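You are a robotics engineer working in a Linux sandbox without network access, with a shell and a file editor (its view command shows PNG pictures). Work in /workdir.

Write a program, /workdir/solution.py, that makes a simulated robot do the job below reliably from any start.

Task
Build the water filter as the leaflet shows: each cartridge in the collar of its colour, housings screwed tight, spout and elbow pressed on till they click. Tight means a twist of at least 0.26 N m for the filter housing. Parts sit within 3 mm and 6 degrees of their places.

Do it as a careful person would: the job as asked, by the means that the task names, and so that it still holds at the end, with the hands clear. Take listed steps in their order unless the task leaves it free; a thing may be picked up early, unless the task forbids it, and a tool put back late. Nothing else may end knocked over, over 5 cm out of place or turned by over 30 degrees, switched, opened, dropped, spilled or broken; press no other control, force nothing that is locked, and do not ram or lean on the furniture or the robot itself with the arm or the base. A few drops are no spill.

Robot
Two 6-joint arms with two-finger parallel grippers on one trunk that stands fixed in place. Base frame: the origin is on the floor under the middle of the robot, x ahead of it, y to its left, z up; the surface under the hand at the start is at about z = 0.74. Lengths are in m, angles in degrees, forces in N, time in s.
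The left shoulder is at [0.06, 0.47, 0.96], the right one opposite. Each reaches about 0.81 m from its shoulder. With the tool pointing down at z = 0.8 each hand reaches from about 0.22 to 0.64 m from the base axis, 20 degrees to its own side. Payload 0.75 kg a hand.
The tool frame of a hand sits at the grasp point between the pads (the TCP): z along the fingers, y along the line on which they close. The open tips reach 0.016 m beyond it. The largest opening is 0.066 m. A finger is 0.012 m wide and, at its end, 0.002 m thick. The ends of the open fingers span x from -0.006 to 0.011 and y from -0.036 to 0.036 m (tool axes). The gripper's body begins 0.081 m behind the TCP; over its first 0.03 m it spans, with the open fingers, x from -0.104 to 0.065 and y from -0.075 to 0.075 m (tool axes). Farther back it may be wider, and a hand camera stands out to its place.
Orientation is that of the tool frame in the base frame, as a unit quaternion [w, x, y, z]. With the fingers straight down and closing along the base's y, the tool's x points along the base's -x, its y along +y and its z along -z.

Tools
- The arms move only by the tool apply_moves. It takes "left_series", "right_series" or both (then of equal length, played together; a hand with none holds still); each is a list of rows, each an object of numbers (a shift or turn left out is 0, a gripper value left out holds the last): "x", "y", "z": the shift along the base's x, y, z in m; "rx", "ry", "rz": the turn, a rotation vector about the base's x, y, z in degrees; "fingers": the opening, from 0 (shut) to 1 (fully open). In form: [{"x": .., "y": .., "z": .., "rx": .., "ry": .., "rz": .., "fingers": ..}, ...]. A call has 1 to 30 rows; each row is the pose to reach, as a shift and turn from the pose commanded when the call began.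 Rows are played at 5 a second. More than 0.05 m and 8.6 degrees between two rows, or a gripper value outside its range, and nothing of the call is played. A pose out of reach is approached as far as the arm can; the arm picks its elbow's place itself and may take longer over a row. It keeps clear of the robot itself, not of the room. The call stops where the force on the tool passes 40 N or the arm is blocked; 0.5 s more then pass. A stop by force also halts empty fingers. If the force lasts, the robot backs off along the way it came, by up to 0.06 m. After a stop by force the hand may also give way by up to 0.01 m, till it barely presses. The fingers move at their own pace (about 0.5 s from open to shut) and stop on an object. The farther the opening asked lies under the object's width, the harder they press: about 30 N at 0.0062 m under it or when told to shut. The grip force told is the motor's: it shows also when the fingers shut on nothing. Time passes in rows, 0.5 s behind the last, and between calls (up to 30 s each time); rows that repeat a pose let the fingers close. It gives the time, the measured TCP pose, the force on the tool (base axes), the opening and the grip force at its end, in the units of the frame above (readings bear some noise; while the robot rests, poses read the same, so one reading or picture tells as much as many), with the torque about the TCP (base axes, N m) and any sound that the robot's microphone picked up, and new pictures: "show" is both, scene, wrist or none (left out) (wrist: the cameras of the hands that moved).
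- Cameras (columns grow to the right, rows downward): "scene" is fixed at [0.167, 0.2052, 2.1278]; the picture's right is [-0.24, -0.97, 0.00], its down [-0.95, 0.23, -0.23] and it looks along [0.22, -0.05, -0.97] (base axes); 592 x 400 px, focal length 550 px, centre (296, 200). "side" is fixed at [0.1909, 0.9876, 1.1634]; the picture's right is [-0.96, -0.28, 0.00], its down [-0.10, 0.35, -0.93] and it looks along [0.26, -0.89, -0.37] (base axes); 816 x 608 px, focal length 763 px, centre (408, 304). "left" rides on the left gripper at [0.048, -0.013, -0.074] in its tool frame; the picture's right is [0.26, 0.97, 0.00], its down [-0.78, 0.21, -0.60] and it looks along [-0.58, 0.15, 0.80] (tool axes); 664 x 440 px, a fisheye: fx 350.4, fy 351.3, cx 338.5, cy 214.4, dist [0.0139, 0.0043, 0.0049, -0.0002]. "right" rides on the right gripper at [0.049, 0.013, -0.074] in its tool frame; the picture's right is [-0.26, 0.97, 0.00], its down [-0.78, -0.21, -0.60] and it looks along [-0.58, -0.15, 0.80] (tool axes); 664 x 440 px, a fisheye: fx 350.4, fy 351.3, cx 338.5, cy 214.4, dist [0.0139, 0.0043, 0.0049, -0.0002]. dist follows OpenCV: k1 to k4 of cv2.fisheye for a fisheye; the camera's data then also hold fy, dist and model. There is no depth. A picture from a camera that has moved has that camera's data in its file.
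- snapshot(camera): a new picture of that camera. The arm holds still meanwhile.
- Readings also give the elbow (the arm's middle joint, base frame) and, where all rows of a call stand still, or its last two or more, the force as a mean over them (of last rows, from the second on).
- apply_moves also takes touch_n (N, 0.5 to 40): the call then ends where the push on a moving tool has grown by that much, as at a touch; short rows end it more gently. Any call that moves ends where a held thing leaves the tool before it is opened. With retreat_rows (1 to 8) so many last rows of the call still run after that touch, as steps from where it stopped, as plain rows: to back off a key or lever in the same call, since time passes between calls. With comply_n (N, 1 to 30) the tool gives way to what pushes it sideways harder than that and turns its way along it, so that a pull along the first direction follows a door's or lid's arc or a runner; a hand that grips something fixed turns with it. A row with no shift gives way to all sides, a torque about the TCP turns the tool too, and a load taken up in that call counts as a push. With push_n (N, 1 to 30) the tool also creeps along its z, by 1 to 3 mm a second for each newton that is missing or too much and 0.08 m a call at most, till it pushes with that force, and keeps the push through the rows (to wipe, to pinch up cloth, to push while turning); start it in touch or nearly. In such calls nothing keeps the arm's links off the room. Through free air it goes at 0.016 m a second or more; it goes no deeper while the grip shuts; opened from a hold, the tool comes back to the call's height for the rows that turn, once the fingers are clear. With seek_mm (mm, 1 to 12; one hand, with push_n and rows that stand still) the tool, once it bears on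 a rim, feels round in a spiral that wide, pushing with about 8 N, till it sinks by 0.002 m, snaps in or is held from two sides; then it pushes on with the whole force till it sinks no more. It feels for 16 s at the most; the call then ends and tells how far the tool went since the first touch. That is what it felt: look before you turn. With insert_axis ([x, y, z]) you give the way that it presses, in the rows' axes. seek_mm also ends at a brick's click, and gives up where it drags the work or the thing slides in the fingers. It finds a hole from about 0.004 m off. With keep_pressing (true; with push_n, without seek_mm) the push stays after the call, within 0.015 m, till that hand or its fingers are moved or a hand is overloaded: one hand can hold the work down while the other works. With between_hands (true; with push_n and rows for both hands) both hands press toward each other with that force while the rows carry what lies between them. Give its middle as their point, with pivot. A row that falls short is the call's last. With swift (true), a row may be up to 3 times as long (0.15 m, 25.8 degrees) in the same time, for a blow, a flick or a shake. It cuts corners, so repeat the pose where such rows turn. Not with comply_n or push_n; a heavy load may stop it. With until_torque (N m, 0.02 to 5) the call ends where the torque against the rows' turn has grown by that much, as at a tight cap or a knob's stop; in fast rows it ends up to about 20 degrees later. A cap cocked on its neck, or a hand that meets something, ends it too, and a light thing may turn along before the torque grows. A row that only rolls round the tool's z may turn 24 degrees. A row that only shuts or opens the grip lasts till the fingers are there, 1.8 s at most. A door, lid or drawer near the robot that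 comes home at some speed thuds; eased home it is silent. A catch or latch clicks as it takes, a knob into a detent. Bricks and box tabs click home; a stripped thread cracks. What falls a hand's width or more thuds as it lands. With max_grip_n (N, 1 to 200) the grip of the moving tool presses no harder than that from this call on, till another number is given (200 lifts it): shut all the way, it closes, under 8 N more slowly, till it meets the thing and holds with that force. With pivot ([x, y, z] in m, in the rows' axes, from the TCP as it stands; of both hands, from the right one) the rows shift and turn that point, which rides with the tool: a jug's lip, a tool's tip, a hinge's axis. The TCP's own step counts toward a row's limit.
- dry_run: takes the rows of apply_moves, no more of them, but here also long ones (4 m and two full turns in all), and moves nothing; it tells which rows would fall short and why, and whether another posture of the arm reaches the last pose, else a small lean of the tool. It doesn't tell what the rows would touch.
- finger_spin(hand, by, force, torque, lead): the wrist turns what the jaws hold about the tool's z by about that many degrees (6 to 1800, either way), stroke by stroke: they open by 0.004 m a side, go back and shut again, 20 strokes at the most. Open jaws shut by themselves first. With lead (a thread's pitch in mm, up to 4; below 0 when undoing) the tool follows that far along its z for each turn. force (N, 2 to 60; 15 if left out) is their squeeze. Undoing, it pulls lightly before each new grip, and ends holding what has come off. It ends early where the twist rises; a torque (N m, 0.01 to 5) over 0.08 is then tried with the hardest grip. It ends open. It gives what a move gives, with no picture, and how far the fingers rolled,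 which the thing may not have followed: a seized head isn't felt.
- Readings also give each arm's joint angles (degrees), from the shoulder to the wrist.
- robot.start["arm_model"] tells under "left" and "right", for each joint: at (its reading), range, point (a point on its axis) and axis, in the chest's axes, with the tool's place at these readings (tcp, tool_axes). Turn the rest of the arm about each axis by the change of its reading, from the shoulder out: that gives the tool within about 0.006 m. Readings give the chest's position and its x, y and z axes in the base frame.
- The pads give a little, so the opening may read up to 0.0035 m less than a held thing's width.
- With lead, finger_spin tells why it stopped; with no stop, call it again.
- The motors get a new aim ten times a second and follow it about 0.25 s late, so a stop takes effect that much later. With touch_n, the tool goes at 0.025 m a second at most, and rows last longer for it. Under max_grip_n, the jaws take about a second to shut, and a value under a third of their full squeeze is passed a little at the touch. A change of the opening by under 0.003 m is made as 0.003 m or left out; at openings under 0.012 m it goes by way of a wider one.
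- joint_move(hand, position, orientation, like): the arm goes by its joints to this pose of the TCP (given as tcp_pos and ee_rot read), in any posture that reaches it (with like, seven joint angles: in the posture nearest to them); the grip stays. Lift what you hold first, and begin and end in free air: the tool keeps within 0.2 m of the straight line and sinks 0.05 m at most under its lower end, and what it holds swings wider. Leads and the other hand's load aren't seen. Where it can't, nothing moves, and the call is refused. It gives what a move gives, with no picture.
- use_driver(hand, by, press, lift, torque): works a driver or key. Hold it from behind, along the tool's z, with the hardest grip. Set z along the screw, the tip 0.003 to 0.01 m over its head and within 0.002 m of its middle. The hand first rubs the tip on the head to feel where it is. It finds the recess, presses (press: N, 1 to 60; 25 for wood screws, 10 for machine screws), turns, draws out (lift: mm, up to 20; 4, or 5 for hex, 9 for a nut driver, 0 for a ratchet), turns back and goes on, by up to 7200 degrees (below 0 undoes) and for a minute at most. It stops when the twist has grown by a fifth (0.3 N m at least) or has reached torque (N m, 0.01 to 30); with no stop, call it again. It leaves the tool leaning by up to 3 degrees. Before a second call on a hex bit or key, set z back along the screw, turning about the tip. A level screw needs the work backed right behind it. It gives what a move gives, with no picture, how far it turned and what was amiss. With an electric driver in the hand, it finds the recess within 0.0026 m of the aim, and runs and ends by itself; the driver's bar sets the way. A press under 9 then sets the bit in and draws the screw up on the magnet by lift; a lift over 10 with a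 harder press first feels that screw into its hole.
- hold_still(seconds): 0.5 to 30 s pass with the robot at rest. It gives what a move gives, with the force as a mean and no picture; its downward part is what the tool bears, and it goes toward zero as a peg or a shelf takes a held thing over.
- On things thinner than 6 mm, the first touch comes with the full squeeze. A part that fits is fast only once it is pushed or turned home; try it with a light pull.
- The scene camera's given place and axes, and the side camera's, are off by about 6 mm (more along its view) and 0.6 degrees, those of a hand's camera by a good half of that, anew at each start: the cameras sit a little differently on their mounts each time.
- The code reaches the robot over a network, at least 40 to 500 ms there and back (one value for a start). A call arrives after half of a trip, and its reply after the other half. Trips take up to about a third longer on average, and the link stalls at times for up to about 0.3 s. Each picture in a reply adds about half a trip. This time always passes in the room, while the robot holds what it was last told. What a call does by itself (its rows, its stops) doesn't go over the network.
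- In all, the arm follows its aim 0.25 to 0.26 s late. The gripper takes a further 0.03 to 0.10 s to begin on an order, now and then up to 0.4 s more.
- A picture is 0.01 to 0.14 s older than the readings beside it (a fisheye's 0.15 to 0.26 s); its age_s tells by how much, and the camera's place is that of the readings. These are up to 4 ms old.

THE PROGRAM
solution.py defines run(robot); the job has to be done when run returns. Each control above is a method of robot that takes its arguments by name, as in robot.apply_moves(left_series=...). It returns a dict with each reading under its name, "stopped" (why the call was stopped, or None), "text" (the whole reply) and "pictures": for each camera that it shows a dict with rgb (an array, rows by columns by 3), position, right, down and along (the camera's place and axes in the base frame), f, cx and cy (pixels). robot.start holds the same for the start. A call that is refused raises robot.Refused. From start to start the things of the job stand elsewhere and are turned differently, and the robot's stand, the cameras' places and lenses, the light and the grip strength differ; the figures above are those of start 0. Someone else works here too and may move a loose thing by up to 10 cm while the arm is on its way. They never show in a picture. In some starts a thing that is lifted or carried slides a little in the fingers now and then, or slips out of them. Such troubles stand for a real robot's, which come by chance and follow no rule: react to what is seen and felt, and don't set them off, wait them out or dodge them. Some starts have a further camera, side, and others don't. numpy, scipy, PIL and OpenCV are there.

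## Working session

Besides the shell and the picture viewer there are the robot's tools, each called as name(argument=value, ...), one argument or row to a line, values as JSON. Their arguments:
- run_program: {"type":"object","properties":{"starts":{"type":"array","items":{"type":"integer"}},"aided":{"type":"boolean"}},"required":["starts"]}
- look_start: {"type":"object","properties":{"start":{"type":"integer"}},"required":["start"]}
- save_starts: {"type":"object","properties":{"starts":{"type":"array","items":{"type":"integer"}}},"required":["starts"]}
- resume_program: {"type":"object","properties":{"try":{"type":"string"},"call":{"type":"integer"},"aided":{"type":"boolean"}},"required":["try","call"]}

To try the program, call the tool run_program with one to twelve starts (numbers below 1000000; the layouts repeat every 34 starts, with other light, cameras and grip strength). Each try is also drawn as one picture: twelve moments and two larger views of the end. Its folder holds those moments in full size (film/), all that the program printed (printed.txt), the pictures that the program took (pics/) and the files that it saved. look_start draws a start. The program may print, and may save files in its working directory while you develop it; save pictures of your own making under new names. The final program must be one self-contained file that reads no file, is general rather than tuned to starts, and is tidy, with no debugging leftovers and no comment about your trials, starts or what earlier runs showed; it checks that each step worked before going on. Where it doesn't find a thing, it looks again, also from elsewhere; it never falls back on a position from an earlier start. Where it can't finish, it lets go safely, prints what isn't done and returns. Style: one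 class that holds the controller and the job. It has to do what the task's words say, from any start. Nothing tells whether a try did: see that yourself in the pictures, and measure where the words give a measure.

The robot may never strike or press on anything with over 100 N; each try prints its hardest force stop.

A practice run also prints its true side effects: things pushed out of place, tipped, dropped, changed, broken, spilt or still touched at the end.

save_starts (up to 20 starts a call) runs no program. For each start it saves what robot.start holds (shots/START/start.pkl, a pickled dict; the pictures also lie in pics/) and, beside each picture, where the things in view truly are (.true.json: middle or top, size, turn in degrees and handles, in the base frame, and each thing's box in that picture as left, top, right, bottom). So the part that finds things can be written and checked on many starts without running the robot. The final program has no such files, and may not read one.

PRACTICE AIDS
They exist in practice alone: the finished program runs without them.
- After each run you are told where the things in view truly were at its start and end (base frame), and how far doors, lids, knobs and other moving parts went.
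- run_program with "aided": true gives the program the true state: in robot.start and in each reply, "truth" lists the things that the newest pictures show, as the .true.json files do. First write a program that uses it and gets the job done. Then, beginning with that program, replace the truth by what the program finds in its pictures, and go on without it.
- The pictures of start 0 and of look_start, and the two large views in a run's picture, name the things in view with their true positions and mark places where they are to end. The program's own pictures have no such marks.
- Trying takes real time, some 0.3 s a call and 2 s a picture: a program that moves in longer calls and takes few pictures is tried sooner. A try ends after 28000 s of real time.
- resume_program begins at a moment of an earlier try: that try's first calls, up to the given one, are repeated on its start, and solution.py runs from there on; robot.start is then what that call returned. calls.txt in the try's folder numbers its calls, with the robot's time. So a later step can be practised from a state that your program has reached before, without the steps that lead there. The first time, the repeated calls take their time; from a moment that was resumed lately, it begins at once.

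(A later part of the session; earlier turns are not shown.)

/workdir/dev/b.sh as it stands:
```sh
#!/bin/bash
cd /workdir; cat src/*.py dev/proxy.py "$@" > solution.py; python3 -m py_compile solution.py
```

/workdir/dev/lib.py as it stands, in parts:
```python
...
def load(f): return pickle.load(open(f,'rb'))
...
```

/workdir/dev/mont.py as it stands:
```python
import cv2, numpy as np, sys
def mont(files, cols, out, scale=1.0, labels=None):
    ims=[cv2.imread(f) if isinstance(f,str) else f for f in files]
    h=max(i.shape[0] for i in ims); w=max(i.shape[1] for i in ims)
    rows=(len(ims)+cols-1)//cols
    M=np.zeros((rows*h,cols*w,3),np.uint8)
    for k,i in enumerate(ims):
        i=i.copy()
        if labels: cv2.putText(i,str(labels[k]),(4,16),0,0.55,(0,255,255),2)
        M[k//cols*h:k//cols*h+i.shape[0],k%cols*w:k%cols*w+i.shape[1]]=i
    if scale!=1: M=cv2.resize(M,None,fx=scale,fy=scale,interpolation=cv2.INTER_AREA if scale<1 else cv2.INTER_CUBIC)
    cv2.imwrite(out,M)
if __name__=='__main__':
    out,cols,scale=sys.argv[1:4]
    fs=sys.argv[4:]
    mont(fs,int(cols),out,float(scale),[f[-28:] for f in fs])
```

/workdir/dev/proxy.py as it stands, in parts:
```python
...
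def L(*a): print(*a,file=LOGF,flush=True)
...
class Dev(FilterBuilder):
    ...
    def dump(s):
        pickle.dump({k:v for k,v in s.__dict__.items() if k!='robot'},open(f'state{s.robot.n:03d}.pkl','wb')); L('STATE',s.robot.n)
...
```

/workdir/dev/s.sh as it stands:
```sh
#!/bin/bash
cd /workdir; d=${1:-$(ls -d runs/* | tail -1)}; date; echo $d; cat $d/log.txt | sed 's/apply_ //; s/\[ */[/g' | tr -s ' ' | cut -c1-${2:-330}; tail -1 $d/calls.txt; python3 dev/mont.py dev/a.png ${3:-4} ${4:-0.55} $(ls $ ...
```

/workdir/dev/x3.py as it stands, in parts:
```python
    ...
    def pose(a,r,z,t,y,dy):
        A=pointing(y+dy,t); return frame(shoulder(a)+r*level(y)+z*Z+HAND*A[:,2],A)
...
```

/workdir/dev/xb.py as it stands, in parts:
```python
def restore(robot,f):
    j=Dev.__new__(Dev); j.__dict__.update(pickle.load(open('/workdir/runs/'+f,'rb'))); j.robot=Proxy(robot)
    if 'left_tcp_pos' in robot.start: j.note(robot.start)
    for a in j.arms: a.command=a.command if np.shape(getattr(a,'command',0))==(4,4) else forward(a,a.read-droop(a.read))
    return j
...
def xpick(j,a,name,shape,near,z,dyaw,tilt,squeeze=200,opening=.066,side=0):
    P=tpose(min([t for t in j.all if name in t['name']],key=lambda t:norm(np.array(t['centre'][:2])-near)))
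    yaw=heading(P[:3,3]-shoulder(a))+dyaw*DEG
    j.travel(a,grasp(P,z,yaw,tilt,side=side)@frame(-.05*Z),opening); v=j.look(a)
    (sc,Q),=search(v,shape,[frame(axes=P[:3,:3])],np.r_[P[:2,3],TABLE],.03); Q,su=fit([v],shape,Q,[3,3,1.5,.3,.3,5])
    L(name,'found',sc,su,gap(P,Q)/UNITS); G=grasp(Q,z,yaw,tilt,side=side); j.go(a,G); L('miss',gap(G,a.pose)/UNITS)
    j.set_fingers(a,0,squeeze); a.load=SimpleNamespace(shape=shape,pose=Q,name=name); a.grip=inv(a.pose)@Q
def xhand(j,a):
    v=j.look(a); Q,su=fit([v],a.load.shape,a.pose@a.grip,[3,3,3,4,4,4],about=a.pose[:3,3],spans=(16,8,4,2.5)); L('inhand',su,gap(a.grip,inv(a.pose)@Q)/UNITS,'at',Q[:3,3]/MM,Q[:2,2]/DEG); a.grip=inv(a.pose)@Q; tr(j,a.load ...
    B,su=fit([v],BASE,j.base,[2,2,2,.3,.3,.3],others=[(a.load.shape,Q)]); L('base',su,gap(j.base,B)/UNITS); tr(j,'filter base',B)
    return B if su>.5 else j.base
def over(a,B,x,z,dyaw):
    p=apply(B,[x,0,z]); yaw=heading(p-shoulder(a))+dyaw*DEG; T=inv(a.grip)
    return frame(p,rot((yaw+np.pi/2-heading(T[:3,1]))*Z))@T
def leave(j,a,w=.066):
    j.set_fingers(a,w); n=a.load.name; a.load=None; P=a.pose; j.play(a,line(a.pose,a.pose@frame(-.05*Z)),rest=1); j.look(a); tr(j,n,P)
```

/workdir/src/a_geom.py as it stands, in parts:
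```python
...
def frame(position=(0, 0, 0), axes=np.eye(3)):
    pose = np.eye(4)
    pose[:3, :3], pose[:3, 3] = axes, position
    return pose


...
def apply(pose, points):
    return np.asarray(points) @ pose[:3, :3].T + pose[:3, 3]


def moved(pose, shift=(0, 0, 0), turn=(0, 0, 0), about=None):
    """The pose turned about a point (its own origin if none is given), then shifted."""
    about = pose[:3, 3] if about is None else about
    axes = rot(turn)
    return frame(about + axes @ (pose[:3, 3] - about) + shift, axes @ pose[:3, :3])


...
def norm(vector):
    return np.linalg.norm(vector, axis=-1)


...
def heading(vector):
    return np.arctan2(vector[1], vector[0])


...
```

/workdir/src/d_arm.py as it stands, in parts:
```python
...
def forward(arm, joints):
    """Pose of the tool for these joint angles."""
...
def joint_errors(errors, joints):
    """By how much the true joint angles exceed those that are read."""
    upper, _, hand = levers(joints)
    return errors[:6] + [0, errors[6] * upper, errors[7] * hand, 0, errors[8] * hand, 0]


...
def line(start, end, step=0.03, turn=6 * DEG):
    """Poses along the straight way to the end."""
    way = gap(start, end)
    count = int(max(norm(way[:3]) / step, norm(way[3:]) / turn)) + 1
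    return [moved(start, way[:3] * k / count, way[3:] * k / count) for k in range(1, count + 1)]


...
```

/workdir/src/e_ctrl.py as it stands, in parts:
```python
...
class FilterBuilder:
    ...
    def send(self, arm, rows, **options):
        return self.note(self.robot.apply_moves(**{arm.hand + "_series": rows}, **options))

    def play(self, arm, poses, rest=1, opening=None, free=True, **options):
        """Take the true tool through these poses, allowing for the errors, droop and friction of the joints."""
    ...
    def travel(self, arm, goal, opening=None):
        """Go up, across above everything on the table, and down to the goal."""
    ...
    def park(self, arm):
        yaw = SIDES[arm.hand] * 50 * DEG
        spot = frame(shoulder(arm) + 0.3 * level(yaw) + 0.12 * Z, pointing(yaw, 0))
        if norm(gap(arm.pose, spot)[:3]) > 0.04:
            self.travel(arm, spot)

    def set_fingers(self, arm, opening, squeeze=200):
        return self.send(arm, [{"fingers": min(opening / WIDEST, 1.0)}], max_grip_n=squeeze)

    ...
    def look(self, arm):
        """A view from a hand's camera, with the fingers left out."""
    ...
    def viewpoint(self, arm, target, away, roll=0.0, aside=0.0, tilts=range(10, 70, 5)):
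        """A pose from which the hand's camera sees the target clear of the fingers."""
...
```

resume_program(
  try="009_start2",
  call=118,
  aided=true,
)

```text
start 2: the program ran to its end; ended at 308 s after 21 calls; force stops 0; side effects: wf housing0 is still touched; picture: runs/012_start2/film.png
truly, at the start (base frame, m): filter base middle [0.459, 0.104, 0.763], turned -88.0 degrees; housing seal middle [0.341, 0.406, 0.743], turned -105.0 degrees; sediment cartridge middle [0.568, 0.318, 0.795], turned 88.0 degrees; centring ring middle [0.343, 0.137, 0.746], turned -102.0 degrees; housing seal middle [0.324, 0.237, 0.743], turned -84.0 degrees; carbon cartridge middle [0.551, 0.399, 0.795], turned -113.0 degrees; centring ring middle [0.329, -0.042, 0.746], turned 153.0 degrees; housing seal middle [0.289, 0.325, 0.743], turned -88.0 degrees; resin cartridge middle [0.436, 0.317, 0.795], turned -106.0 degrees; centring ring middle [0.384, -0.214, 0.746], turned -116.0 degrees; filter housing middle [0.576, 0.214, 0.798], turned -114.0 degrees; filter housing middle [0.619, 0.019, 0.798], turned -121.0 degrees; filter housing middle [0.571, -0.21, 0.798], turned 109.0 degrees; inlet elbow middle [0.355, 0.314, 0.755], turned -53.0 degrees; swivel spout middle [0.381, -0.178, 0.752], turned 77.0 degrees; knurled clamp nut middle [0.393, -0.285, 0.753], turned -90.0 degrees
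truly, at the end (base frame, m): filter base middle [0.459, 0.103, 0.763], turned -88.0 degrees; housing seal middle [0.456, 0.185, 0.769], turned -126.0 degrees; sediment cartridge middle [0.456, 0.185, 0.821], turned 70.0 degrees; centring ring middle [0.456, 0.186, 0.872], turned -88.0 degrees; housing seal middle [0.458, 0.102, 0.769], turned -85.0 degrees; carbon cartridge middle [0.551, 0.399, 0.795], turned -113.0 degrees; centring ring middle [0.329, -0.042, 0.746], turned 153.0 degrees; housing seal middle [0.402, 0.113, 0.76], turned -84.0 degrees; resin cartridge middle [0.436, 0.317, 0.795], turned -106.0 degrees; centring ring middle [0.384, -0.214, 0.746], turned -116.0 degrees; filter housing middle [0.456, 0.185, 0.834], turned 113.0 degrees; filter housing middle [0.619, 0.019, 0.798], turned -121.0 degrees; filter housing middle [0.571, -0.21, 0.798], turned 109.0 degrees; inlet elbow middle [0.355, 0.314, 0.755], turned -53.0 degrees; swivel spout middle [0.381, -0.178, 0.752], turned 77.0 degrees; spout holder middle [0.448, -0.118, 0.751], turned -90.0 degrees
```

```bash
cd /workdir; dev/s.sh "" 260
```

```text
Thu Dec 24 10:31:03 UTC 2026
runs/012_start2
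 [1] l 11 t274 3.4s [578.1 209.8 913.8] F [-16.9, 8.9, -2.7] Mz 0.08 w65.5/0
 miss [-0.3 -2.2 7.5 -0.8 -0.7 -0.2]
 [2] snap left 2.4s
filter housing found 0.8829905986785889 0.875 [-0.1 0.4 1.2 0.1 -0.1 -1.6]
 [3] l 4 t276 2.5s [578.7 212.4 855.3] F [6.3, -2.0, 2.1] Mz -0.15 w65.5/0
 miss [-0.5 0.3 -2.2 0.3 -0. 0.1]
 [4] l 2 t277 1.2s [578.5 211.1 857.1] F [-13.5, 6.2, -1.2] Mz 0.1 w65.5/0
 miss [-0.7 -1. -0.4 -0.1 0.2 0.1]
 [5] l 2 t279 1.4s [580.3 211.5 859.7] F [17.2, -9.4, -1.5] Mz 0.08 w65.5/0
 miss [1.1 -0.5 2.2 0.1 -0.4 0.1]
 [6] l 2 t280 1.5s [579. 211.5 858.8] F [-0.7, -0.3, 2.5] Mz 0.12 w65.5/0
 miss [-0.2 -0.6 1.3 -0.2 -0. -0.1]
miss [-0.2 -0.6 1.3 -0.2 -0. -0.1]
 [7] l 1 {'max_grip_n': 200} t282 3.4s [579.4 212.1 858. ] F [11.1, -5.8, 7.1] Mz 0.13 w55.0/33
 [8] l 22 t287 10.8s [459.9 190.5 1005.9] F [13.4, -9.0, 2.9] Mz -0.08 w55.0/33
 miss [1.7 1. -0.5 0.1 0.2 -0.2]
 [9] snap left 2.5s
base 0.8857142857142857 [-0.5 -1.3 -1.3 0. -0. 0. ] roll [-35.6 37.7 -38.4 1.5 90.8 -98.1]
 truth ('filter housing', [0.457, 0.188, 0.947], -23.0, 0, [0.056, 0.056, 0.117])
 truth ('centring ring', [0.457, 0.186, 0.872], -88.0, 0, [0.046, 0.046, 0.012])
 [10] l 9 t291 6.0s [456.8 189.2 900.7] F [2.1, -0.3, 2.6] Mz -0.1 w55.0/32
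 miss [-0.6 1.1 0.5 0.1 -0.1 0.4]
 [11] snap left 2.4s
 truth ('filter housing', [0.455, 0.186, 0.841], -23.0, 0, [0.056, 0.056, 0.117])
 [12] l 6 t294 5.6s [458.3 188.3 894.3] F [-1.9, 2.1, 21.6] Mz 0.12 w55.0/33
 miss [0.9 0.3 15.1 -0.5 -0.7 -0.2]
 [13] snap left 2.9s
 truth ('filter housing', [0.456, 0.185, 0.835], -23.0, 0, [0.056, 0.056, 0.117])
STATE 13
 [14] l 9 {'until_torque': 0.6} t297 8.6s [460.9 185.7 893.3] F [-9.3, 7.8, 15.1] Mz 0.08 w55.0/33
 miss [0.9 0.7 14.1 -0.3 -0.3 -0. ]
 now ([0.457, 0.185, 0.835], -79.0, 0) {'foot_top_z': [0.777, 0.894]}
 [15] snap left 3.1s
 truth ('filter housing', [0.457, 0.185, 0.835], -79.0, 0, [0.056, 0.056, 0.117])
 truth ('filter base', [0.459, 0.103, 0.763], -88.0, 0, [0.33, 0.092, 0.046])
 [16] l 9 {'until_torque': 0.6} t300 8.9s [459.7 182.5 892.8] F [-13.5, 11.3, 16.1] Mz 0.21 w55.0/33
 miss [0.7 1.3 13.6 -0.5 -0.1 0.5]
 now ([0.456, 0.185, 0.835], -135.0, 0) {'foot_top_z': [0.776, 0.893]}
 [17] snap left 2.9s
 truth ('filter housing', [0.456, 0.185, 0.835], -135.0, 0, [0.056, 0.056, 0.117])
 truth ('filter base', [0.459, 0.103, 0.763], -88.0, 0, [0.33, 0.092, 0.046])
 [18] l 9 {'until_torque': 0.6} t304 9.5s [456.4 181.5 892.2] F [2.3, -0.2, 10.3] Mz 0.19 w55.0/32
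 miss [1.1 1.6 13. -0.2 -0.1 0.3]
 now ([0.456, 0.185, 0.834], 169.0, 0) {'foot_top_z': [0.776, 0.893]}
 [19] snap left 3.1s
 truth ('filter housing', [0.456, 0.185, 0.834], 169.0, 0, [0.056, 0.056, 0.117])
 truth ('filter base', [0.459, 0.103, 0.763], -88.0, 0, [0.33, 0.092, 0.046])
 [20] l 9 {'until_torque': 0.6} t307 8.5s [453.4 183.9 891.7] F [4.4, -2.2, 9.5] Mz 0.24 w55.0/32
 miss [1.4 1.7 12.5 -0.1 -0.8 0.3]
 now ([0.456, 0.185, 0.834], 113.0, 0) {'foot_top_z': [0.775, 0.892]}
 [21] snap left 3.2s
 truth ('filter housing', [0.456, 0.185, 0.834], 113.0, 0, [0.056, 0.056, 0.117])
 truth ('filter base', [0.459, 0.103, 0.763], -88.0, 0, [0.33, 0.092, 0.046])
STATE 21
139 307.4 s snapshot
```

```bash
cd /workdir; cat >> dev/xb.py <<'E'
def now(j,name,P):
    T=[t for t in j.reply.get('truth') or [] if name in t['name']]
    t=min(T,key=lambda t:norm(np.array(t['centre'])-P[:3,3]),default=None); L('   now',name,t and (t['centre'],t['yaw'],t['tilt'],t['foot_top_z'])); return t
E
cat > dev/x2.py <<'E'
def run(robot):
    j=restore(robot,'012_start2/state021.pkl'); a=j.arms[0]; B=j.B; j.look(a)
    z=.0365; yaw=-124
    j.play(a,[over(a,B,-.082,z,yaw)],free=False)
    for s in range(4):
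        j.set_fingers(a,.066); now(j,'filter housing',a.pose)
        j.play(a,[over(a,B,-.082,z,y) for y in np.linspace(yaw,140,34)[1:]]); yaw=140; now(j,'filter housing',a.pose)
        j.set_fingers(a,0); j.dump()
        for k in range(4):
            P=[over(a,B,-.082,z-.003*7*i/360,yaw-7*i) for i in range(1,11)]; yaw-=70; z-=.003*70/360
            ok=j.play(a,P,free=False,until_torque=.5); now(j,'filter housing',a.pose); b=now(j,'filter base',a.pose)
            if not ok or abs(b['yaw']+88)>3: j.dump(); return
E
dev/b.sh dev/xb.py dev/x2.py
```

```text
(no output)
```

resume_program(
  try="012_start2",
  call=139,
  aided=true,
)

```text
start 2: the program ran to its end; ended at 360 s after 18 calls; force stops 0; side effects: wf housing0 is still touched; picture: runs/013_start2/film.png
truly, at the start (base frame, m): filter base middle [0.459, 0.104, 0.763], turned -88.0 degrees; housing seal middle [0.341, 0.406, 0.743], turned -105.0 degrees; sediment cartridge middle [0.568, 0.318, 0.795], turned 88.0 degrees; centring ring middle [0.343, 0.137, 0.746], turned -102.0 degrees; housing seal middle [0.324, 0.237, 0.743], turned -84.0 degrees; carbon cartridge middle [0.551, 0.399, 0.795], turned -113.0 degrees; centring ring middle [0.329, -0.042, 0.746], turned 153.0 degrees; housing seal middle [0.289, 0.325, 0.743], turned -88.0 degrees; resin cartridge middle [0.436, 0.317, 0.795], turned -106.0 degrees; centring ring middle [0.384, -0.214, 0.746], turned -116.0 degrees; filter housing middle [0.576, 0.214, 0.798], turned -114.0 degrees; filter housing middle [0.619, 0.019, 0.798], turned -121.0 degrees; filter housing middle [0.571, -0.21, 0.798], turned 109.0 degrees; inlet elbow middle [0.355, 0.314, 0.755], turned -53.0 degrees; swivel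 spout middle [0.381, -0.178, 0.752], turned 77.0 degrees; knurled clamp nut middle [0.393, -0.285, 0.753], turned -90.0 degrees
truly, at the end (base frame, m): filter base middle [0.459, 0.103, 0.763], turned -88.0 degrees; housing seal middle [0.456, 0.185, 0.769], turned -126.0 degrees; sediment cartridge middle [0.456, 0.185, 0.822], turned 70.0 degrees; centring ring middle [0.457, 0.186, 0.872], turned -88.0 degrees; housing seal middle [0.458, 0.102, 0.769], turned -85.0 degrees; carbon cartridge middle [0.551, 0.399, 0.795], turned -113.0 degrees; centring ring middle [0.329, -0.042, 0.746], turned 153.0 degrees; housing seal middle [0.403, 0.113, 0.761], turned -83.0 degrees; resin cartridge middle [0.436, 0.317, 0.795], turned -106.0 degrees; centring ring middle [0.384, -0.214, 0.746], turned -116.0 degrees; filter housing middle [0.456, 0.185, 0.83], turned -27.0 degrees; filter housing middle [0.619, 0.019, 0.798], turned -121.0 degrees; filter housing middle [0.571, -0.21, 0.798], turned 109.0 degrees; inlet elbow middle [0.355, 0.314, 0.755], turned -53.0 degrees; swivel spout middle [0.381, -0.178, 0.752], turned 77.0 degrees; spout holder middle [0.448, -0.118, 0.751], turned -90.0 degrees
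```

```bash
cd /workdir; dev/s.sh "" 360
```

```text
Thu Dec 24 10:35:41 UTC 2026
runs/013_start2
 [1] snap left 3.8s
 [2] l 2 t310 3.9s [453.5 183.6 892. ] F [-10.7, 9.7, -2.6] Mz 0.06 w55.0/33
 miss [1.5 1.3 0.3 0.2 -0. -0.1]
 [3] l 1 {'max_grip_n': 200} t311 2.5s [452.7 181.9 892. ] F [-6.6, 6.3, -0.5] Mz -0.04 w65.9/0
 now filter housing ([0.456, 0.185, 0.834], 113.0, 0, [0.775, 0.892])
 [4] l 30 t318 6.8s [456.9 186.6 892.5] F [10.4, -8.4, -1.3] Mz -0.09 w65.9/0
 [5] l 5 t320 1.6s [455.5 187.8 893. ] F [11.0, -7.2, -1.0] Mz -0.08 w65.9/0
 miss [1. -0.3 1.3 -0. -0.3 -0. ]
 now filter housing ([0.456, 0.185, 0.834], 113.0, 0, [0.775, 0.892])
 [6] l 1 {'max_grip_n': 200} t322 4.3s [455.7 188.1 893.2] F [9.8, -4.7, -0.6] Mz -0.09 w54.6/33
STATE 6
 [7] l 11 {'until_torque': 0.5} t326 14.3s [460.3 186.8 892.4] F [-8.3, 6.6, 1.2] Mz 0.11 w54.6/34
 miss [1.1 0. 1.2 0. -0. 0.1]
 now filter housing ([0.457, 0.185, 0.834], 43.0, 0, [0.775, 0.892])
 now filter base ([0.459, 0.103, 0.763], -88.0, 0, [0.74, 0.786])
 [8] l 11 {'until_torque': 0.5} t330 8.5s [459.6 183. 891.9] F [-9.4, 8.4, 1.7] Mz 0.2 w54.4/33
 miss [0. 1.1 1.3 0.1 0. 0.3]
 now filter housing ([0.456, 0.185, 0.833], -27.0, 0, [0.774, 0.891])
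 now filter base ([0.459, 0.103, 0.763], -88.0, 0, [0.74, 0.786])
 [9] l 11 {'until_torque': 0.5} t333 8.8s [455.9 181.6 891.3] F [7.5, -4.3, -0.3] Mz 0.12 w54.4/33
 miss [0.8 1.7 1.3 -0.1 0. 0.1]
 now filter housing ([0.456, 0.185, 0.832], -97.0, 0, [0.774, 0.891])
 now filter base ([0.459, 0.103, 0.763], -88.0, 0, [0.74, 0.786])
 [10] l 11 {'until_torque': 0.5} t336 10.8s [453.2 184.8 891. ] F [11.8, -8.8, -0.5] Mz 0.17 w54.4/32
 miss [1.5 1.4 1.6 0.1 -0.5 -0. ]
 now filter housing ([0.456, 0.185, 0.832], -167.0, 0, [0.773, 0.89])
 now filter base ([0.459, 0.103, 0.763], -88.0, 0, [0.74, 0.786])
 [11] l 1 {'max_grip_n': 200} t337 2.5s [451.9 184.4 890.9] F [5.2, -3.6, -1.5] Mz 0.04 w65.9/0
 now filter housing ([0.456, 0.185, 0.832], -167.0, 0, [0.773, 0.89])
 [12] l 30 t344 6.4s [456.6 186.5 889.2] F [6.7, -6.2, -2.6] Mz -0.08 w65.9/0
 [13] l 7 t346 2.2s [454.1 188.2 889.5] F [6.5, -4.0, -1.4] Mz -0.09 w65.9/0
 miss [-0.4 0.1 0.1 0.2 -0. -0. ]
 now filter housing ([0.456, 0.185, 0.832], -167.0, 0, [0.773, 0.89])
 [14] l 1 {'max_grip_n': 200} t348 4.6s [455. 189. 890.1] F [9.6, -4.7, 0.1] Mz -0.11 w55.0/33
STATE 14
 [15] l 11 {'until_torque': 0.5} t352 11.7s [460.4 187.2 889.1] F [-11.5, 8.0, 0.8] Mz 0.14 w55.2/33
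 miss [1.2 0.4 0.3 0.1 0.4 0.5]
 now filter housing ([0.457, 0.185, 0.832], 124.0, 0, [0.773, 0.89])
 now filter base ([0.459, 0.103, 0.763], -88.0, 0, [0.74, 0.786])
 [16] l 11 {'until_torque': 0.5} t355 12.4s [460. 182.8 888.7] F [-1.7, 3.6, 3.5] Mz 0.16 w55.0/33
 miss [0.4 0.9 0.4 0.2 0.1 0.2]
 now filter housing ([0.456, 0.185, 0.831], 54.0, 0, [0.773, 0.89])
 now filter base ([0.459, 0.103, 0.763], -88.0, 0, [0.74, 0.786])
 [17] l 11 {'until_torque': 0.5} t358 9.1s [455.7 181.3 888.1] F [10.0, -4.8, -0.1] Mz 0.12 w55.0/33
 miss [0.6 1.4 0.4 -0.1 -0.2 0.4]
 now filter housing ([0.456, 0.185, 0.831], -16.0, 0, [0.772, 0.889])
 now filter base ([0.459, 0.103, 0.763], -88.0, 0, [0.74, 0.786])
 [18] l 11 {'until_torque': 0.5} t360 6.2s [454.5 181.6 887.9] F [-0.8, 0.1, -0.7] Mz -0.47 w54.8/32 stopped in row 5 (left hand): the torque grew by the amount asked; the commanded pose is now the measured one
 miss [2.8 -1.8 0.8 -0.1 -0.2 53.1]
 now filter housing ([0.456, 0.185, 0.83], -27.0, 0, [0.772, 0.889])
 now filter base ([0.459, 0.103, 0.763], -88.0, 0, [0.74, 0.786])
STATE 18
157 359.6 s apply_moves
```

```bash
cd /workdir; cat > dev/x2.py <<'E'
def run(robot):
    j=restore(robot,'013_start2/state018.pkl'); a=j.arms[0]; B=j.B; j.look(a)
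    def rep():
        T={t['name']:t for t in sorted(j.reply['truth'],key=lambda t:-norm(np.array(t['centre'])-a.pose[:3,3]))}
        L('      yaw %.2f'%(heading(a.pose[:3,1])/DEG),T['filter housing']['yaw'],T['filter housing']['foot_top_z'],T['filter base']['yaw'],T['filter base']['centre']); return T['filter base']['yaw']
    rep()
    for k in range(16):
        j.send(a,[dict(rz=-2.)],pivot=(a.pose[:3,:3]@[.004,0,0]).tolist())
        if abs(rep()+88)>2 or j.reply['left_moment'][2]>1.1: break
    for k in range(10):
        j.send(a,[dict(rz=2.)],pivot=(a.pose[:3,:3]@[.004,0,0]).tolist()); rep()
E
dev/b.sh dev/xb.py dev/x2.py
```

```text
(no output)
```

resume_program(
  try="013_start2",
  call=156,
  aided=true,
)

```text
start 2: the program ran to its end; ended at 389 s after 27 calls; force stops 0; side effects: wf housing0 is still touched; picture: runs/014_start2/film.png
truly, at the start (base frame, m): filter base middle [0.459, 0.104, 0.763], turned -88.0 degrees; housing seal middle [0.341, 0.406, 0.743], turned -105.0 degrees; sediment cartridge middle [0.568, 0.318, 0.795], turned 88.0 degrees; centring ring middle [0.343, 0.137, 0.746], turned -102.0 degrees; housing seal middle [0.324, 0.237, 0.743], turned -84.0 degrees; carbon cartridge middle [0.551, 0.399, 0.795], turned -113.0 degrees; centring ring middle [0.329, -0.042, 0.746], turned 153.0 degrees; housing seal middle [0.289, 0.325, 0.743], turned -88.0 degrees; resin cartridge middle [0.436, 0.317, 0.795], turned -106.0 degrees; centring ring middle [0.384, -0.214, 0.746], turned -116.0 degrees; filter housing middle [0.576, 0.214, 0.798], turned -114.0 degrees; filter housing middle [0.619, 0.019, 0.798], turned -121.0 degrees; filter housing middle [0.571, -0.21, 0.798], turned 109.0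 degrees; inlet elbow middle [0.355, 0.314, 0.755], turned -53.0 degrees; swivel spout middle [0.381, -0.178, 0.752], turned 77.0 degrees; knurled clamp nut middle [0.393, -0.285, 0.753], turned -90.0 degrees
truly, at the end (base frame, m): filter base middle [0.459, 0.103, 0.763], turned -88.0 degrees; housing seal middle [0.455, 0.185, 0.769], turned -127.0 degrees; sediment cartridge middle [0.456, 0.185, 0.822], turned 70.0 degrees; housing seal middle [0.458, 0.102, 0.769], turned -85.0 degrees; carbon cartridge middle [0.551, 0.399, 0.795], turned -113.0 degrees; centring ring middle [0.329, -0.042, 0.746], turned 153.0 degrees; housing seal middle [0.403, 0.113, 0.761], turned -83.0 degrees; resin cartridge middle [0.436, 0.317, 0.795], turned -106.0 degrees; centring ring middle [0.384, -0.214, 0.746], turned -116.0 degrees; filter housing middle [0.456, 0.185, 0.831], turned -18.0 degrees; filter housing middle [0.619, 0.019, 0.798], turned -121.0 degrees; filter housing middle [0.571, -0.21, 0.798], turned 109.0 degrees; inlet elbow middle [0.355, 0.314, 0.755], turned -53.0 degrees; swivel spout middle [0.381, -0.178, 0.752], turned 77.0 degrees; spout holder middle [0.448, -0.118, 0.751], turned -90.0 degrees; tall thumb nut middle [0.328, 0.483, 0.775], turned -90.0 degrees
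```

```bash
cd /workdir; dev/s.sh "" 360 | sed "s/{'pivot[^}]*}//"
```

```text
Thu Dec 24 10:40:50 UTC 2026
runs/014_start2
 [1] snap left 2.9s
 yaw -15.59 -16.0 [0.772, 0.889] -88.0 [0.459, 0.103, 0.763]
 [2] l 1  t360 3.6s [455.5 181.3 888.2] F [8.9, -5.3, -0.5] Mz 0.12 w55.0/33
 yaw -17.40 -18.0 [0.772, 0.889] -88.0 [0.459, 0.103, 0.763]
 [3] l 1  t361 3.2s [455.4 181.3 888.2] F [10.1, -5.8, 0.7] Mz 0.16 w55.0/33
 yaw -19.38 -20.0 [0.772, 0.889] -88.0 [0.459, 0.103, 0.763]
 [4] l 1  t362 3.4s [455.2 181.4 888.2] F [9.3, -5.2, -0.6] Mz 0.21 w55.0/33
 yaw -21.54 -22.0 [0.772, 0.889] -88.0 [0.459, 0.103, 0.763]
 [5] l 1  t363 4.0s [455.1 181.4 888.2] F [8.5, -4.7, -0.7] Mz 0.24 w55.0/33
 yaw -23.09 -24.0 [0.772, 0.889] -88.0 [0.459, 0.103, 0.763]
 [6] l 1  t364 4.3s [454.9 181.7 887.9] F [9.9, -5.4, -0.4] Mz 0.33 w55.0/33
 yaw -25.09 -26.0 [0.772, 0.889] -88.0 [0.459, 0.103, 0.763]
 [7] l 1  t365 3.3s [454.9 181.7 887.9] F [9.6, -6.0, 0.5] Mz 0.5 w55.2/33
 yaw -27.10 -28.0 [0.772, 0.889] -88.0 [0.459, 0.103, 0.763]
 [8] l 1  t366 3.3s [454.8 181.8 887.9] F [7.8, -5.2, 0.1] Mz 0.61 w55.0/33
 yaw -28.69 -29.0 [0.772, 0.889] -88.0 [0.459, 0.103, 0.763]
 [9] l 1  t368 3.2s [454.7 181.9 887.9] F [7.4, -5.6, 1.3] Mz 0.79 w55.0/33
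 yaw -30.23 -31.0 [0.772, 0.889] -88.0 [0.459, 0.103, 0.763]
 [10] l 1  t369 4.0s [454.5 181.7 887.9] F [7.4, -5.9, 0.1] Mz 0.96 w55.2/33
 yaw -31.97 -32.0 [0.772, 0.889] -88.0 [0.459, 0.103, 0.763]
 [11] l 1  t370 3.6s [454. 181. 888.1] F [7.1, -6.1, 0.7] Mz 0.85 w55.2/33
 yaw -34.13 -32.0 [0.772, 0.889] -88.0 [0.459, 0.103, 0.763]
 [12] l 1  t371 4.4s [453.5 180.4 888.1] F [7.3, -6.3, -0.7] Mz 0.82 w55.0/33
 yaw -36.23 -33.0 [0.772, 0.889] -88.0 [0.459, 0.103, 0.763]
 [13] l 1  t372 3.8s [453.3 180.5 888.1] F [7.3, -5.9, -1.0] Mz 0.84 w55.0/32
 yaw -38.23 -33.0 [0.772, 0.889] -88.0 [0.459, 0.103, 0.763]
 [14] l 1  t374 3.7s [452.2 179.9 888.3] F [7.1, -5.1, 1.0] Mz 0.52 w54.4/31
 yaw -40.89 -33.0 [0.772, 0.889] -88.0 [0.459, 0.103, 0.763]
 [15] l 1  t375 3.5s [452.2 180.3 888.3] F [3.3, -3.3, -0.3] Mz 0.85 w54.4/30
 yaw -41.87 -33.0 [0.772, 0.889] -88.0 [0.459, 0.103, 0.763]
 [16] l 1  t376 3.6s [452.7 181.1 888.2] F [4.2, -4.2, 0.2] Mz 1.05 w54.4/31
 yaw -43.82 -33.0 [0.772, 0.889] -88.0 [0.459, 0.103, 0.763]
 [17] l 1  t377 4.1s [452.7 181.2 888.2] F [1.7, -1.4, 0.4] Mz 1.21 w54.6/30
 yaw -45.57 -34.0 [0.772, 0.889] -88.0 [0.459, 0.103, 0.763]
 [18] l 1  t378 3.9s [452.7 181.2 888.2] F [3.8, -1.5, 0.0] Mz 0.0 w54.4/30
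 yaw -45.93 -34.0 [0.772, 0.889] -88.0 [0.459, 0.103, 0.763]
 [19] l 1  t379 4.0s [452.7 181. 888.2] F [5.1, -1.0, -0.2] Mz -0.79 w54.4/30
 yaw -45.72 -34.0 [0.772, 0.889] -88.0 [0.459, 0.103, 0.763]
 [20] l 1  t381 4.1s [452.4 180.8 888.2] F [5.6, -0.1, 0.5] Mz -1.03 w54.4/30
 yaw -44.48 -34.0 [0.772, 0.889] -88.0 [0.459, 0.103, 0.763]
 [21] l 1  t382 4.3s [452.2 180.4 888.3] F [6.8, -3.0, 0.3] Mz -0.76 w54.4/30
 yaw -41.97 -31.0 [0.772, 0.889] -88.0 [0.459, 0.103, 0.763]
 [22] l 1  t383 4.0s [452.3 180.3 888.3] F [5.5, -2.8, 0.4] Mz -0.52 w54.4/30
 yaw -39.50 -29.0 [0.772, 0.889] -88.0 [0.459, 0.103, 0.763]
 [23] l 1  t384 4.1s [452.5 180.1 888.3] F [6.6, -2.2, -0.6] Mz -0.34 w54.4/30
 yaw -37.09 -26.0 [0.772, 0.889] -88.0 [0.459, 0.103, 0.763]
 [24] l 1  t385 4.0s [452.6 180. 888.4] F [5.3, -2.3, -0.1] Mz -0.18 w54.4/30
 yaw -34.63 -24.0 [0.772, 0.889] -88.0 [0.459, 0.103, 0.763]
 [25] l 1  t386 3.5s [452.7 179.9 888.4] F [6.0, -3.8, 0.6] Mz -0.19 w54.4/30
 yaw -32.84 -22.0 [0.772, 0.889] -88.0 [0.459, 0.103, 0.763]
 [26] l 1  t388 3.9s [452.9 179.8 888.5] F [6.9, -4.4, -0.9] Mz -0.16 w54.4/30
 yaw -30.89 -20.0 [0.772, 0.889] -88.0 [0.459, 0.103, 0.763]
 [27] l 1  t389 3.2s [453. 179.7 888.5] F [5.4, -4.0, 0.3] Mz -0.14 w54.4/30
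 yaw -29.04 -18.0 [0.772, 0.889] -88.0 [0.459, 0.103, 0.763]
183 388.7 s apply_moves
```

```bash
cd /workdir; python3 - <<'E'
import pickle
d=pickle.load(open('shots/2/start.pkl','rb'))
m=d['arm_model']['left']
print(m.keys() if hasattr(m,'keys') else type(m))
for k,v in m.items():
    if k=='joints':
        for j in v: print(j)
    else: print(k,v)
E
cat > dev/x2.py <<'E'
def run(robot):
    j=restore(robot,'013_start2/state018.pkl'); a,b=j.arms; B=j.B
    leave(j,a)
    xpick(j,a,'elbow',ELBOW,[.355,.314],.02,38,40,opening=.04); now(j,'elbow',a.pose)
    at=lambda z: B@frame([-STUB,0,z])@inv(a.grip)
    j.play(a,line(a.pose,moved(a.pose,.06*Z))+line(moved(a.pose,.06*Z),at(.055)))
    B=xhand(j,a); j.B=B; j.dump()
    j.play(a,line(a.pose,at(.046),.005)); now(j,'elbow',a.pose)
    for z in (.038,.030,.022,.014,.006,-.002):
        j.play(a,line(forward(a,a.read+joint_errors(a.errors,a.read)),at(z),.004)[-2:],free=False); now(j,'elbow',a.pose)
        if 'click' in j.reply['text']: break
    j.look(a); j.dump()
    j.play(a,[at(.0295)],free=False)
    j.play(a,[moved(at(.0295),turn=k*3*DEG*Z,about=apply(B,[-STUB,0,0])) for k in range(5)],free=False); now(j,'elbow',a.pose)
    leave(j,a,.04); j.park(a)
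    t=np.array([.381,-.178,.75])
    for away,roll,aside,tl in((.2,0,0,10),(.16,50,30,25),(.16,-50,-30,25)):
        j.travel(b,j.viewpoint(b,t,away,roll*DEG,aside*DEG,range(tl,70,5))); j.look(b)
    j.dump()
E
dev/b.sh dev/xb.py dev/x2.py
```

```text
dict_keys(['at', 'range', 'point', 'axis', 'slides', 'tcp', 'tool_axes'])
at [51.95, 17.18, 0.0, 72.54, 0.02, 91.54, 51.74]
range [[-175.0, 175.0], [-104.0, 70.0], [0.0, 0.0], [2.0, 178.0], [-175.0, 175.0], [-105.0, 126.0], [-175.0, 175.0]]
point [[0.06, 0.47, -0.048], [0.06, 0.47, 0.0], [0.06, 0.47, 0.0], [0.1497, 0.3554, 0.269], [0.273, 0.1979, 0.27], [0.3346, 0.1192, 0.2705], [0.3332, 0.121, 0.1658]]
axis [[0.0, 0.0, -1.0], [0.7875, 0.6164, 0.0], [0.0, 0.0, 0.0], [0.7875, 0.6164, 0.0], [-0.6164, 0.7875, -0.0049], [0.7875, 0.6164, -0.0004], [0.0138, -0.017, 0.9998]]
slides [False, False, False, False, False, False, False]
tcp [0.3319, 0.1226, 0.0708]
tool_axes [[-0.9999, 0.0027, 0.013], [0.0029, 0.9999, 0.017], [-0.013, 0.017, -0.9998]]
```

resume_program(
  try="013_start2",
  call=157,
  aided=true,
)

```text
start 2: the program ran to its end; ended at 424 s after 33 calls; force stops 2, the hardest at 43 N; side effects: none; picture: runs/015_start2/film.png
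truly, at the start (base frame, m): filter base middle [0.459, 0.104, 0.763], turned -88.0 degrees; housing seal middle [0.341, 0.406, 0.743], turned -105.0 degrees; sediment cartridge middle [0.568, 0.318, 0.795], turned 88.0 degrees; centring ring middle [0.343, 0.137, 0.746], turned -102.0 degrees; housing seal middle [0.324, 0.237, 0.743], turned -84.0 degrees; carbon cartridge middle [0.551, 0.399, 0.795], turned -113.0 degrees; centring ring middle [0.329, -0.042, 0.746], turned 153.0 degrees; housing seal middle [0.289, 0.325, 0.743], turned -88.0 degrees; resin cartridge middle [0.436, 0.317, 0.795], turned -106.0 degrees; centring ring middle [0.384, -0.214, 0.746], turned -116.0 degrees; filter housing middle [0.576, 0.214, 0.798], turned -114.0 degrees; filter housing middle [0.619, 0.019, 0.798], turned -121.0 degrees; filter housing middle [0.571, -0.21, 0.798], turned 109.0 degrees; inlet elbow middle [0.355, 0.314, 0.755], turned -53.0 degrees; swivel spout middle [0.381, -0.178, 0.752], turned 77.0 degrees; knurled clamp nut middle [0.393, -0.285, 0.753], turned -90.0 degrees
truly, at the end (base frame, m): filter base middle [0.46, 0.102, 0.763], turned -88.0 degrees; housing seal middle [0.457, 0.184, 0.769], turned -126.0 degrees; sediment cartridge middle [0.457, 0.184, 0.821], turned 69.0 degrees; housing seal middle [0.459, 0.101, 0.769], turned -85.0 degrees; carbon cartridge middle [0.551, 0.399, 0.795], turned -113.0 degrees; centring ring middle [0.329, -0.042, 0.746], turned 153.0 degrees; housing seal middle [0.404, 0.114, 0.761], turned -81.0 degrees; resin cartridge middle [0.445, 0.316, 0.795], turned -108.0 degrees; centring ring middle [0.384, -0.214, 0.746], turned -116.0 degrees; filter housing middle [0.457, 0.183, 0.83], turned -27.0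 degrees; filter housing middle [0.619, 0.019, 0.798], turned -121.0 degrees; filter housing middle [0.571, -0.21, 0.798], turned 109.0 degrees; inlet elbow middle [0.462, 0.246, 0.786], turned -76.0 degrees; swivel spout middle [0.381, -0.178, 0.752], turned 77.0 degrees; knurled clamp nut middle [0.393, -0.285, 0.753], turned -90.0 degrees; dome cover middle [0.368, -0.38, 0.759], turned -90.0 degrees
```

```bash
cd /workdir; dev/s.sh "" 300 4 0.62
```

```text
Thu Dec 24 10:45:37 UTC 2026
runs/015_start2
 [1] l 1 {'max_grip_n': 200} t361 3.3s [454.3 181.4 887.9] F [1.0, -0.9, 0.3] Mz -0.15 w65.9/0
 [2] l 3 t362 1.7s [456.1 180. 941.8] F [0.2, 0.7, -4.9] Mz -0.08 w65.9/0
 miss [1.7 -1.7 4. -0.2 -0.3 0.6]
 [3] snap left 2.8s
 truth ('filter housing', [0.456, 0.185, 0.83], -27.0, 0, [0.056, 0.056, 0.117])
 [4] l 30 t370 8.6s [314.5 302.3 898.8] F [1.8, -1.0, 4.0] Mz 0.04 w39.9/0
 [5] l 4 t372 2.2s [311.5 302.1 808.4] F [1.9, -1.7, 3.3] Mz 0.08 w39.9/0
 miss [-1.8 1.1 0.4 -0.4 0.1 1.1]
 [6] snap left 2.7s
elbow found 0.7386908531188965 0.9230769230769231 [-0.1 2.2 -1.3 0.2 -0.3 -0.5]
 [7] l 4 t374 2.5s [344.7 306.3 768.8] F [-2.9, 2.4, 5.2] Mz 0.03 w39.9/0
 miss [0.2 -1.2 0.4 -0.5 0.1 0.4]
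 [8] l 2 t376 2.1s [343.4 308.7 768.1] F [1.9, -1.0, 1.4] Mz 0.0 w39.9/0
 miss [-1.1 1.2 -0.3 0.6 0.2 -0.4]
 [9] l 2 t377 1.5s [346.3 306. 769. ] F [-2.9, 1.9, 5.2] Mz -0.04 w39.9/0
 miss [1.8 -1.5 0.6 -0.3 -0.4 0.4]
 [10] l 2 t378 1.8s [344.1 307.3 769.7] F [1.5, -4.3, -7.0] Mz 0.13 w39.9/0
 miss [-0.4 -0.2 1.3 -0.1 -0.1 -0.3]
miss [-0.4 -0.2 1.3 -0.1 -0.1 -0.3]
 [11] l 1 {'max_grip_n': 200} t380 2.2s [343.8 306.6 769.5] F [1.6, -5.1, -0.1] Mz -0.01 w22.1/32
 now elbow ([0.355, 0.314, 0.755], -53.0, 0, [0.74, 0.77])
 [12] l 9 t383 6.2s [447.7 242.5 822.8] F [-6.0, 2.9, 2.8] Mz -0.01 w22.1/33
 miss [-0.1 -0. -1.1 0.2 0.4 -0.1]
 [13] snap left 2.6s
inhand 0.2235294117647059 [0.2 -0. -0.6 1.1 1.1 -1. ] at [453.4 243.5 793.1] [2.1 1.1]
 truth ('inlet elbow', [0.461, 0.242, 0.809], -87.0, 1, [0.023, 0.038, 0.03])
base 0.4816849816849817 [-0.1 -0.4 0.1 -0.4 0.2 0.8]
 truth ('filter base', [0.459, 0.103, 0.763], -88.0, 0, [0.33, 0.092, 0.046])
STATE 13
 [14] l 3 t385 4.1s [447.4 244.6 814.7] F [0.8, -0.5, 4.5] Mz -0.05 w22.1/32
 miss [-0.6 1.6 -1.2 -0.4 0.2 0. ]
 now elbow ([0.462, 0.245, 0.801], -88.0, 1, [0.786, 0.817])
 [15] l 3 t386 4.7s [447.5 244.6 806.8] F [-7.1, 4.1, 6.2] Mz 0.0 w22.1/34
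 miss [-0.5 1.7 -1.2 0.3 0.2 0.1]
 now elbow ([0.462, 0.246, 0.793], -87.0, 2, [0.778, 0.809])
 [16] l 3 t388 6.1s [447.7 244.6 799.8] F [-10.2, 6.1, 9.4] Mz 0.01 w22.1/33
 miss [-0.3 1.7 -0.2 0.3 0.2 0.3]
 now elbow ([0.462, 0.246, 0.786], -87.0, 2, [0.771, 0.802])
 [17] l 3 t390 6.3s [449.1 244.2 798.1] F [-15.1, 10.7, 20.3] Mz 0.05 w22.1/34 heard: snap
 miss [1.1 1.4 6.1 -0.3 -0.2 0.5]
 now elbow ([0.463, 0.245, 0.785], -87.0, 1, [0.77, 0.8])
 [18] l 3 t391 6.8s [451.4 243.1 795.3] F [-16.8, 10.7, 23.9] Mz 0.0 w22.1/33
 miss [3.5 0.4 11.3 -0.6 -1.2 0.4]
 now elbow ([0.463, 0.245, 0.785], -87.0, 1, [0.77, 0.8])
 [19] l 3 t392 5.9s [454.5 242.2 794.4] F [3.4, -0.5, -2.0] Mz -0.12 w22.1/33 stops so far: 1, the hardest at 40 N stopped in row 3 (left hand): the force on the tool passed its limit at 40 N (the readings are from after the stop); the commanded pose is now the measured one
 miss [6.6 -0.4 18.3 -0.2 -2. -0.1]
 now elbow ([0.466, 0.245, 0.785], -88.0, 1, [0.77, 0.8])
 [20] l 3 t394 7.3s [459.3 240.6 796.1] F [-0.6, 0.1, 4.8] Mz 0.34 w21.8/33 heard: pop stops so far: 2, the hardest at 43 N stopped in row 3 (left hand): the force on the tool passed its limit at 43 N (the readings are from after the stop); the commanded pose is now the measured one
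 miss [11.4 -1.8 28. -0.7 -3.8 -0.7]
 now elbow ([0.471, 0.243, 0.787], -88.0, 1, [0.771, 0.802])
 [21] snap left 3.7s
STATE 21
 [22] l 2 t396 7.2s [450.9 242.2 804.1] F [9.2, -4.0, -8.2] Mz 0.03 w22.1/33 stops so far: 2, the hardest at 43 N
 miss [2.9 -0.6 4.6 -0.1 -0.6 0.2]
 [23] l 6 t398 7.6s [452. 241.2 802.8] F [-3.6, 4.9, 3.1] Mz -0.05 w21.8/33 stops so far: 2, the hardest at 43 N
 miss [3.3 -0.3 2.8 -0.1 -0.1 0. ]
 now elbow ([0.462, 0.246, 0.793], -76.0, 1, [0.777, 0.808])
 [24] l 1 {'max_grip_n': 200} t400 4.1s [452. 241. 802.7] F [-2.6, 3.2, 5.0] Mz -0.05 w39.7/0 stops so far: 2, the hardest at 43 N
 [25] l 3 t401 3.1s [422.5 248.6 843.3] F [6.0, -3.3, -6.7] Mz 0.03 w39.9/0 stops so far: 2, the hardest at 43 N
 miss [2.1 -0.3 3. -0.1 -0.2 -0. ]
 [26] snap left 2.1s
 truth ('inlet elbow', [0.462, 0.246, 0.786], -76.0, 0, [0.023, 0.038, 0.03])
 [27] l 30 t409 7.7s [253. 700.2 1078.7] F [0.7, -0.2, -4.8] Mz 0.14 w39.9/0 stops so far: 2, the hardest at 43 N
 miss [1.5 -0.5 0.1 0.1 -0.2 -0.1]
 [28] r 29 t416 7.7s [298.7 -228.9 940.6] F [2.3, -0.4, 3.6] Mz 0.05 w65.9/0 stops so far: 2, the hardest at 43 N
 miss [-0.5 1.3 -0.6 -0.2 0.1 -0.2]
 [29] snap right 2.9s
 [30] r 8 t419 2.8s [264.7 -290. 971.6] F [5.3, 5.3, 2.0] Mz -0.02 w65.9/0 stops so far: 2, the hardest at 43 N
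 miss [-0.2 -0.5 -0.7 -0.3 -0.2 0.3]
 [31] snap right 2.2s
 [32] r 13 t423 3.1s [220.8 -264.6 954.8] F [1.6, -1.0, 2.5] Mz 0.1 w65.9/0 stops so far: 2, the hardest at 43 N
 miss [-0. -0.6 -0.3 0.1 0.6 -0.1]
 [33] snap right 2.2s
STATE 33
190 423.6 s snapshot
```

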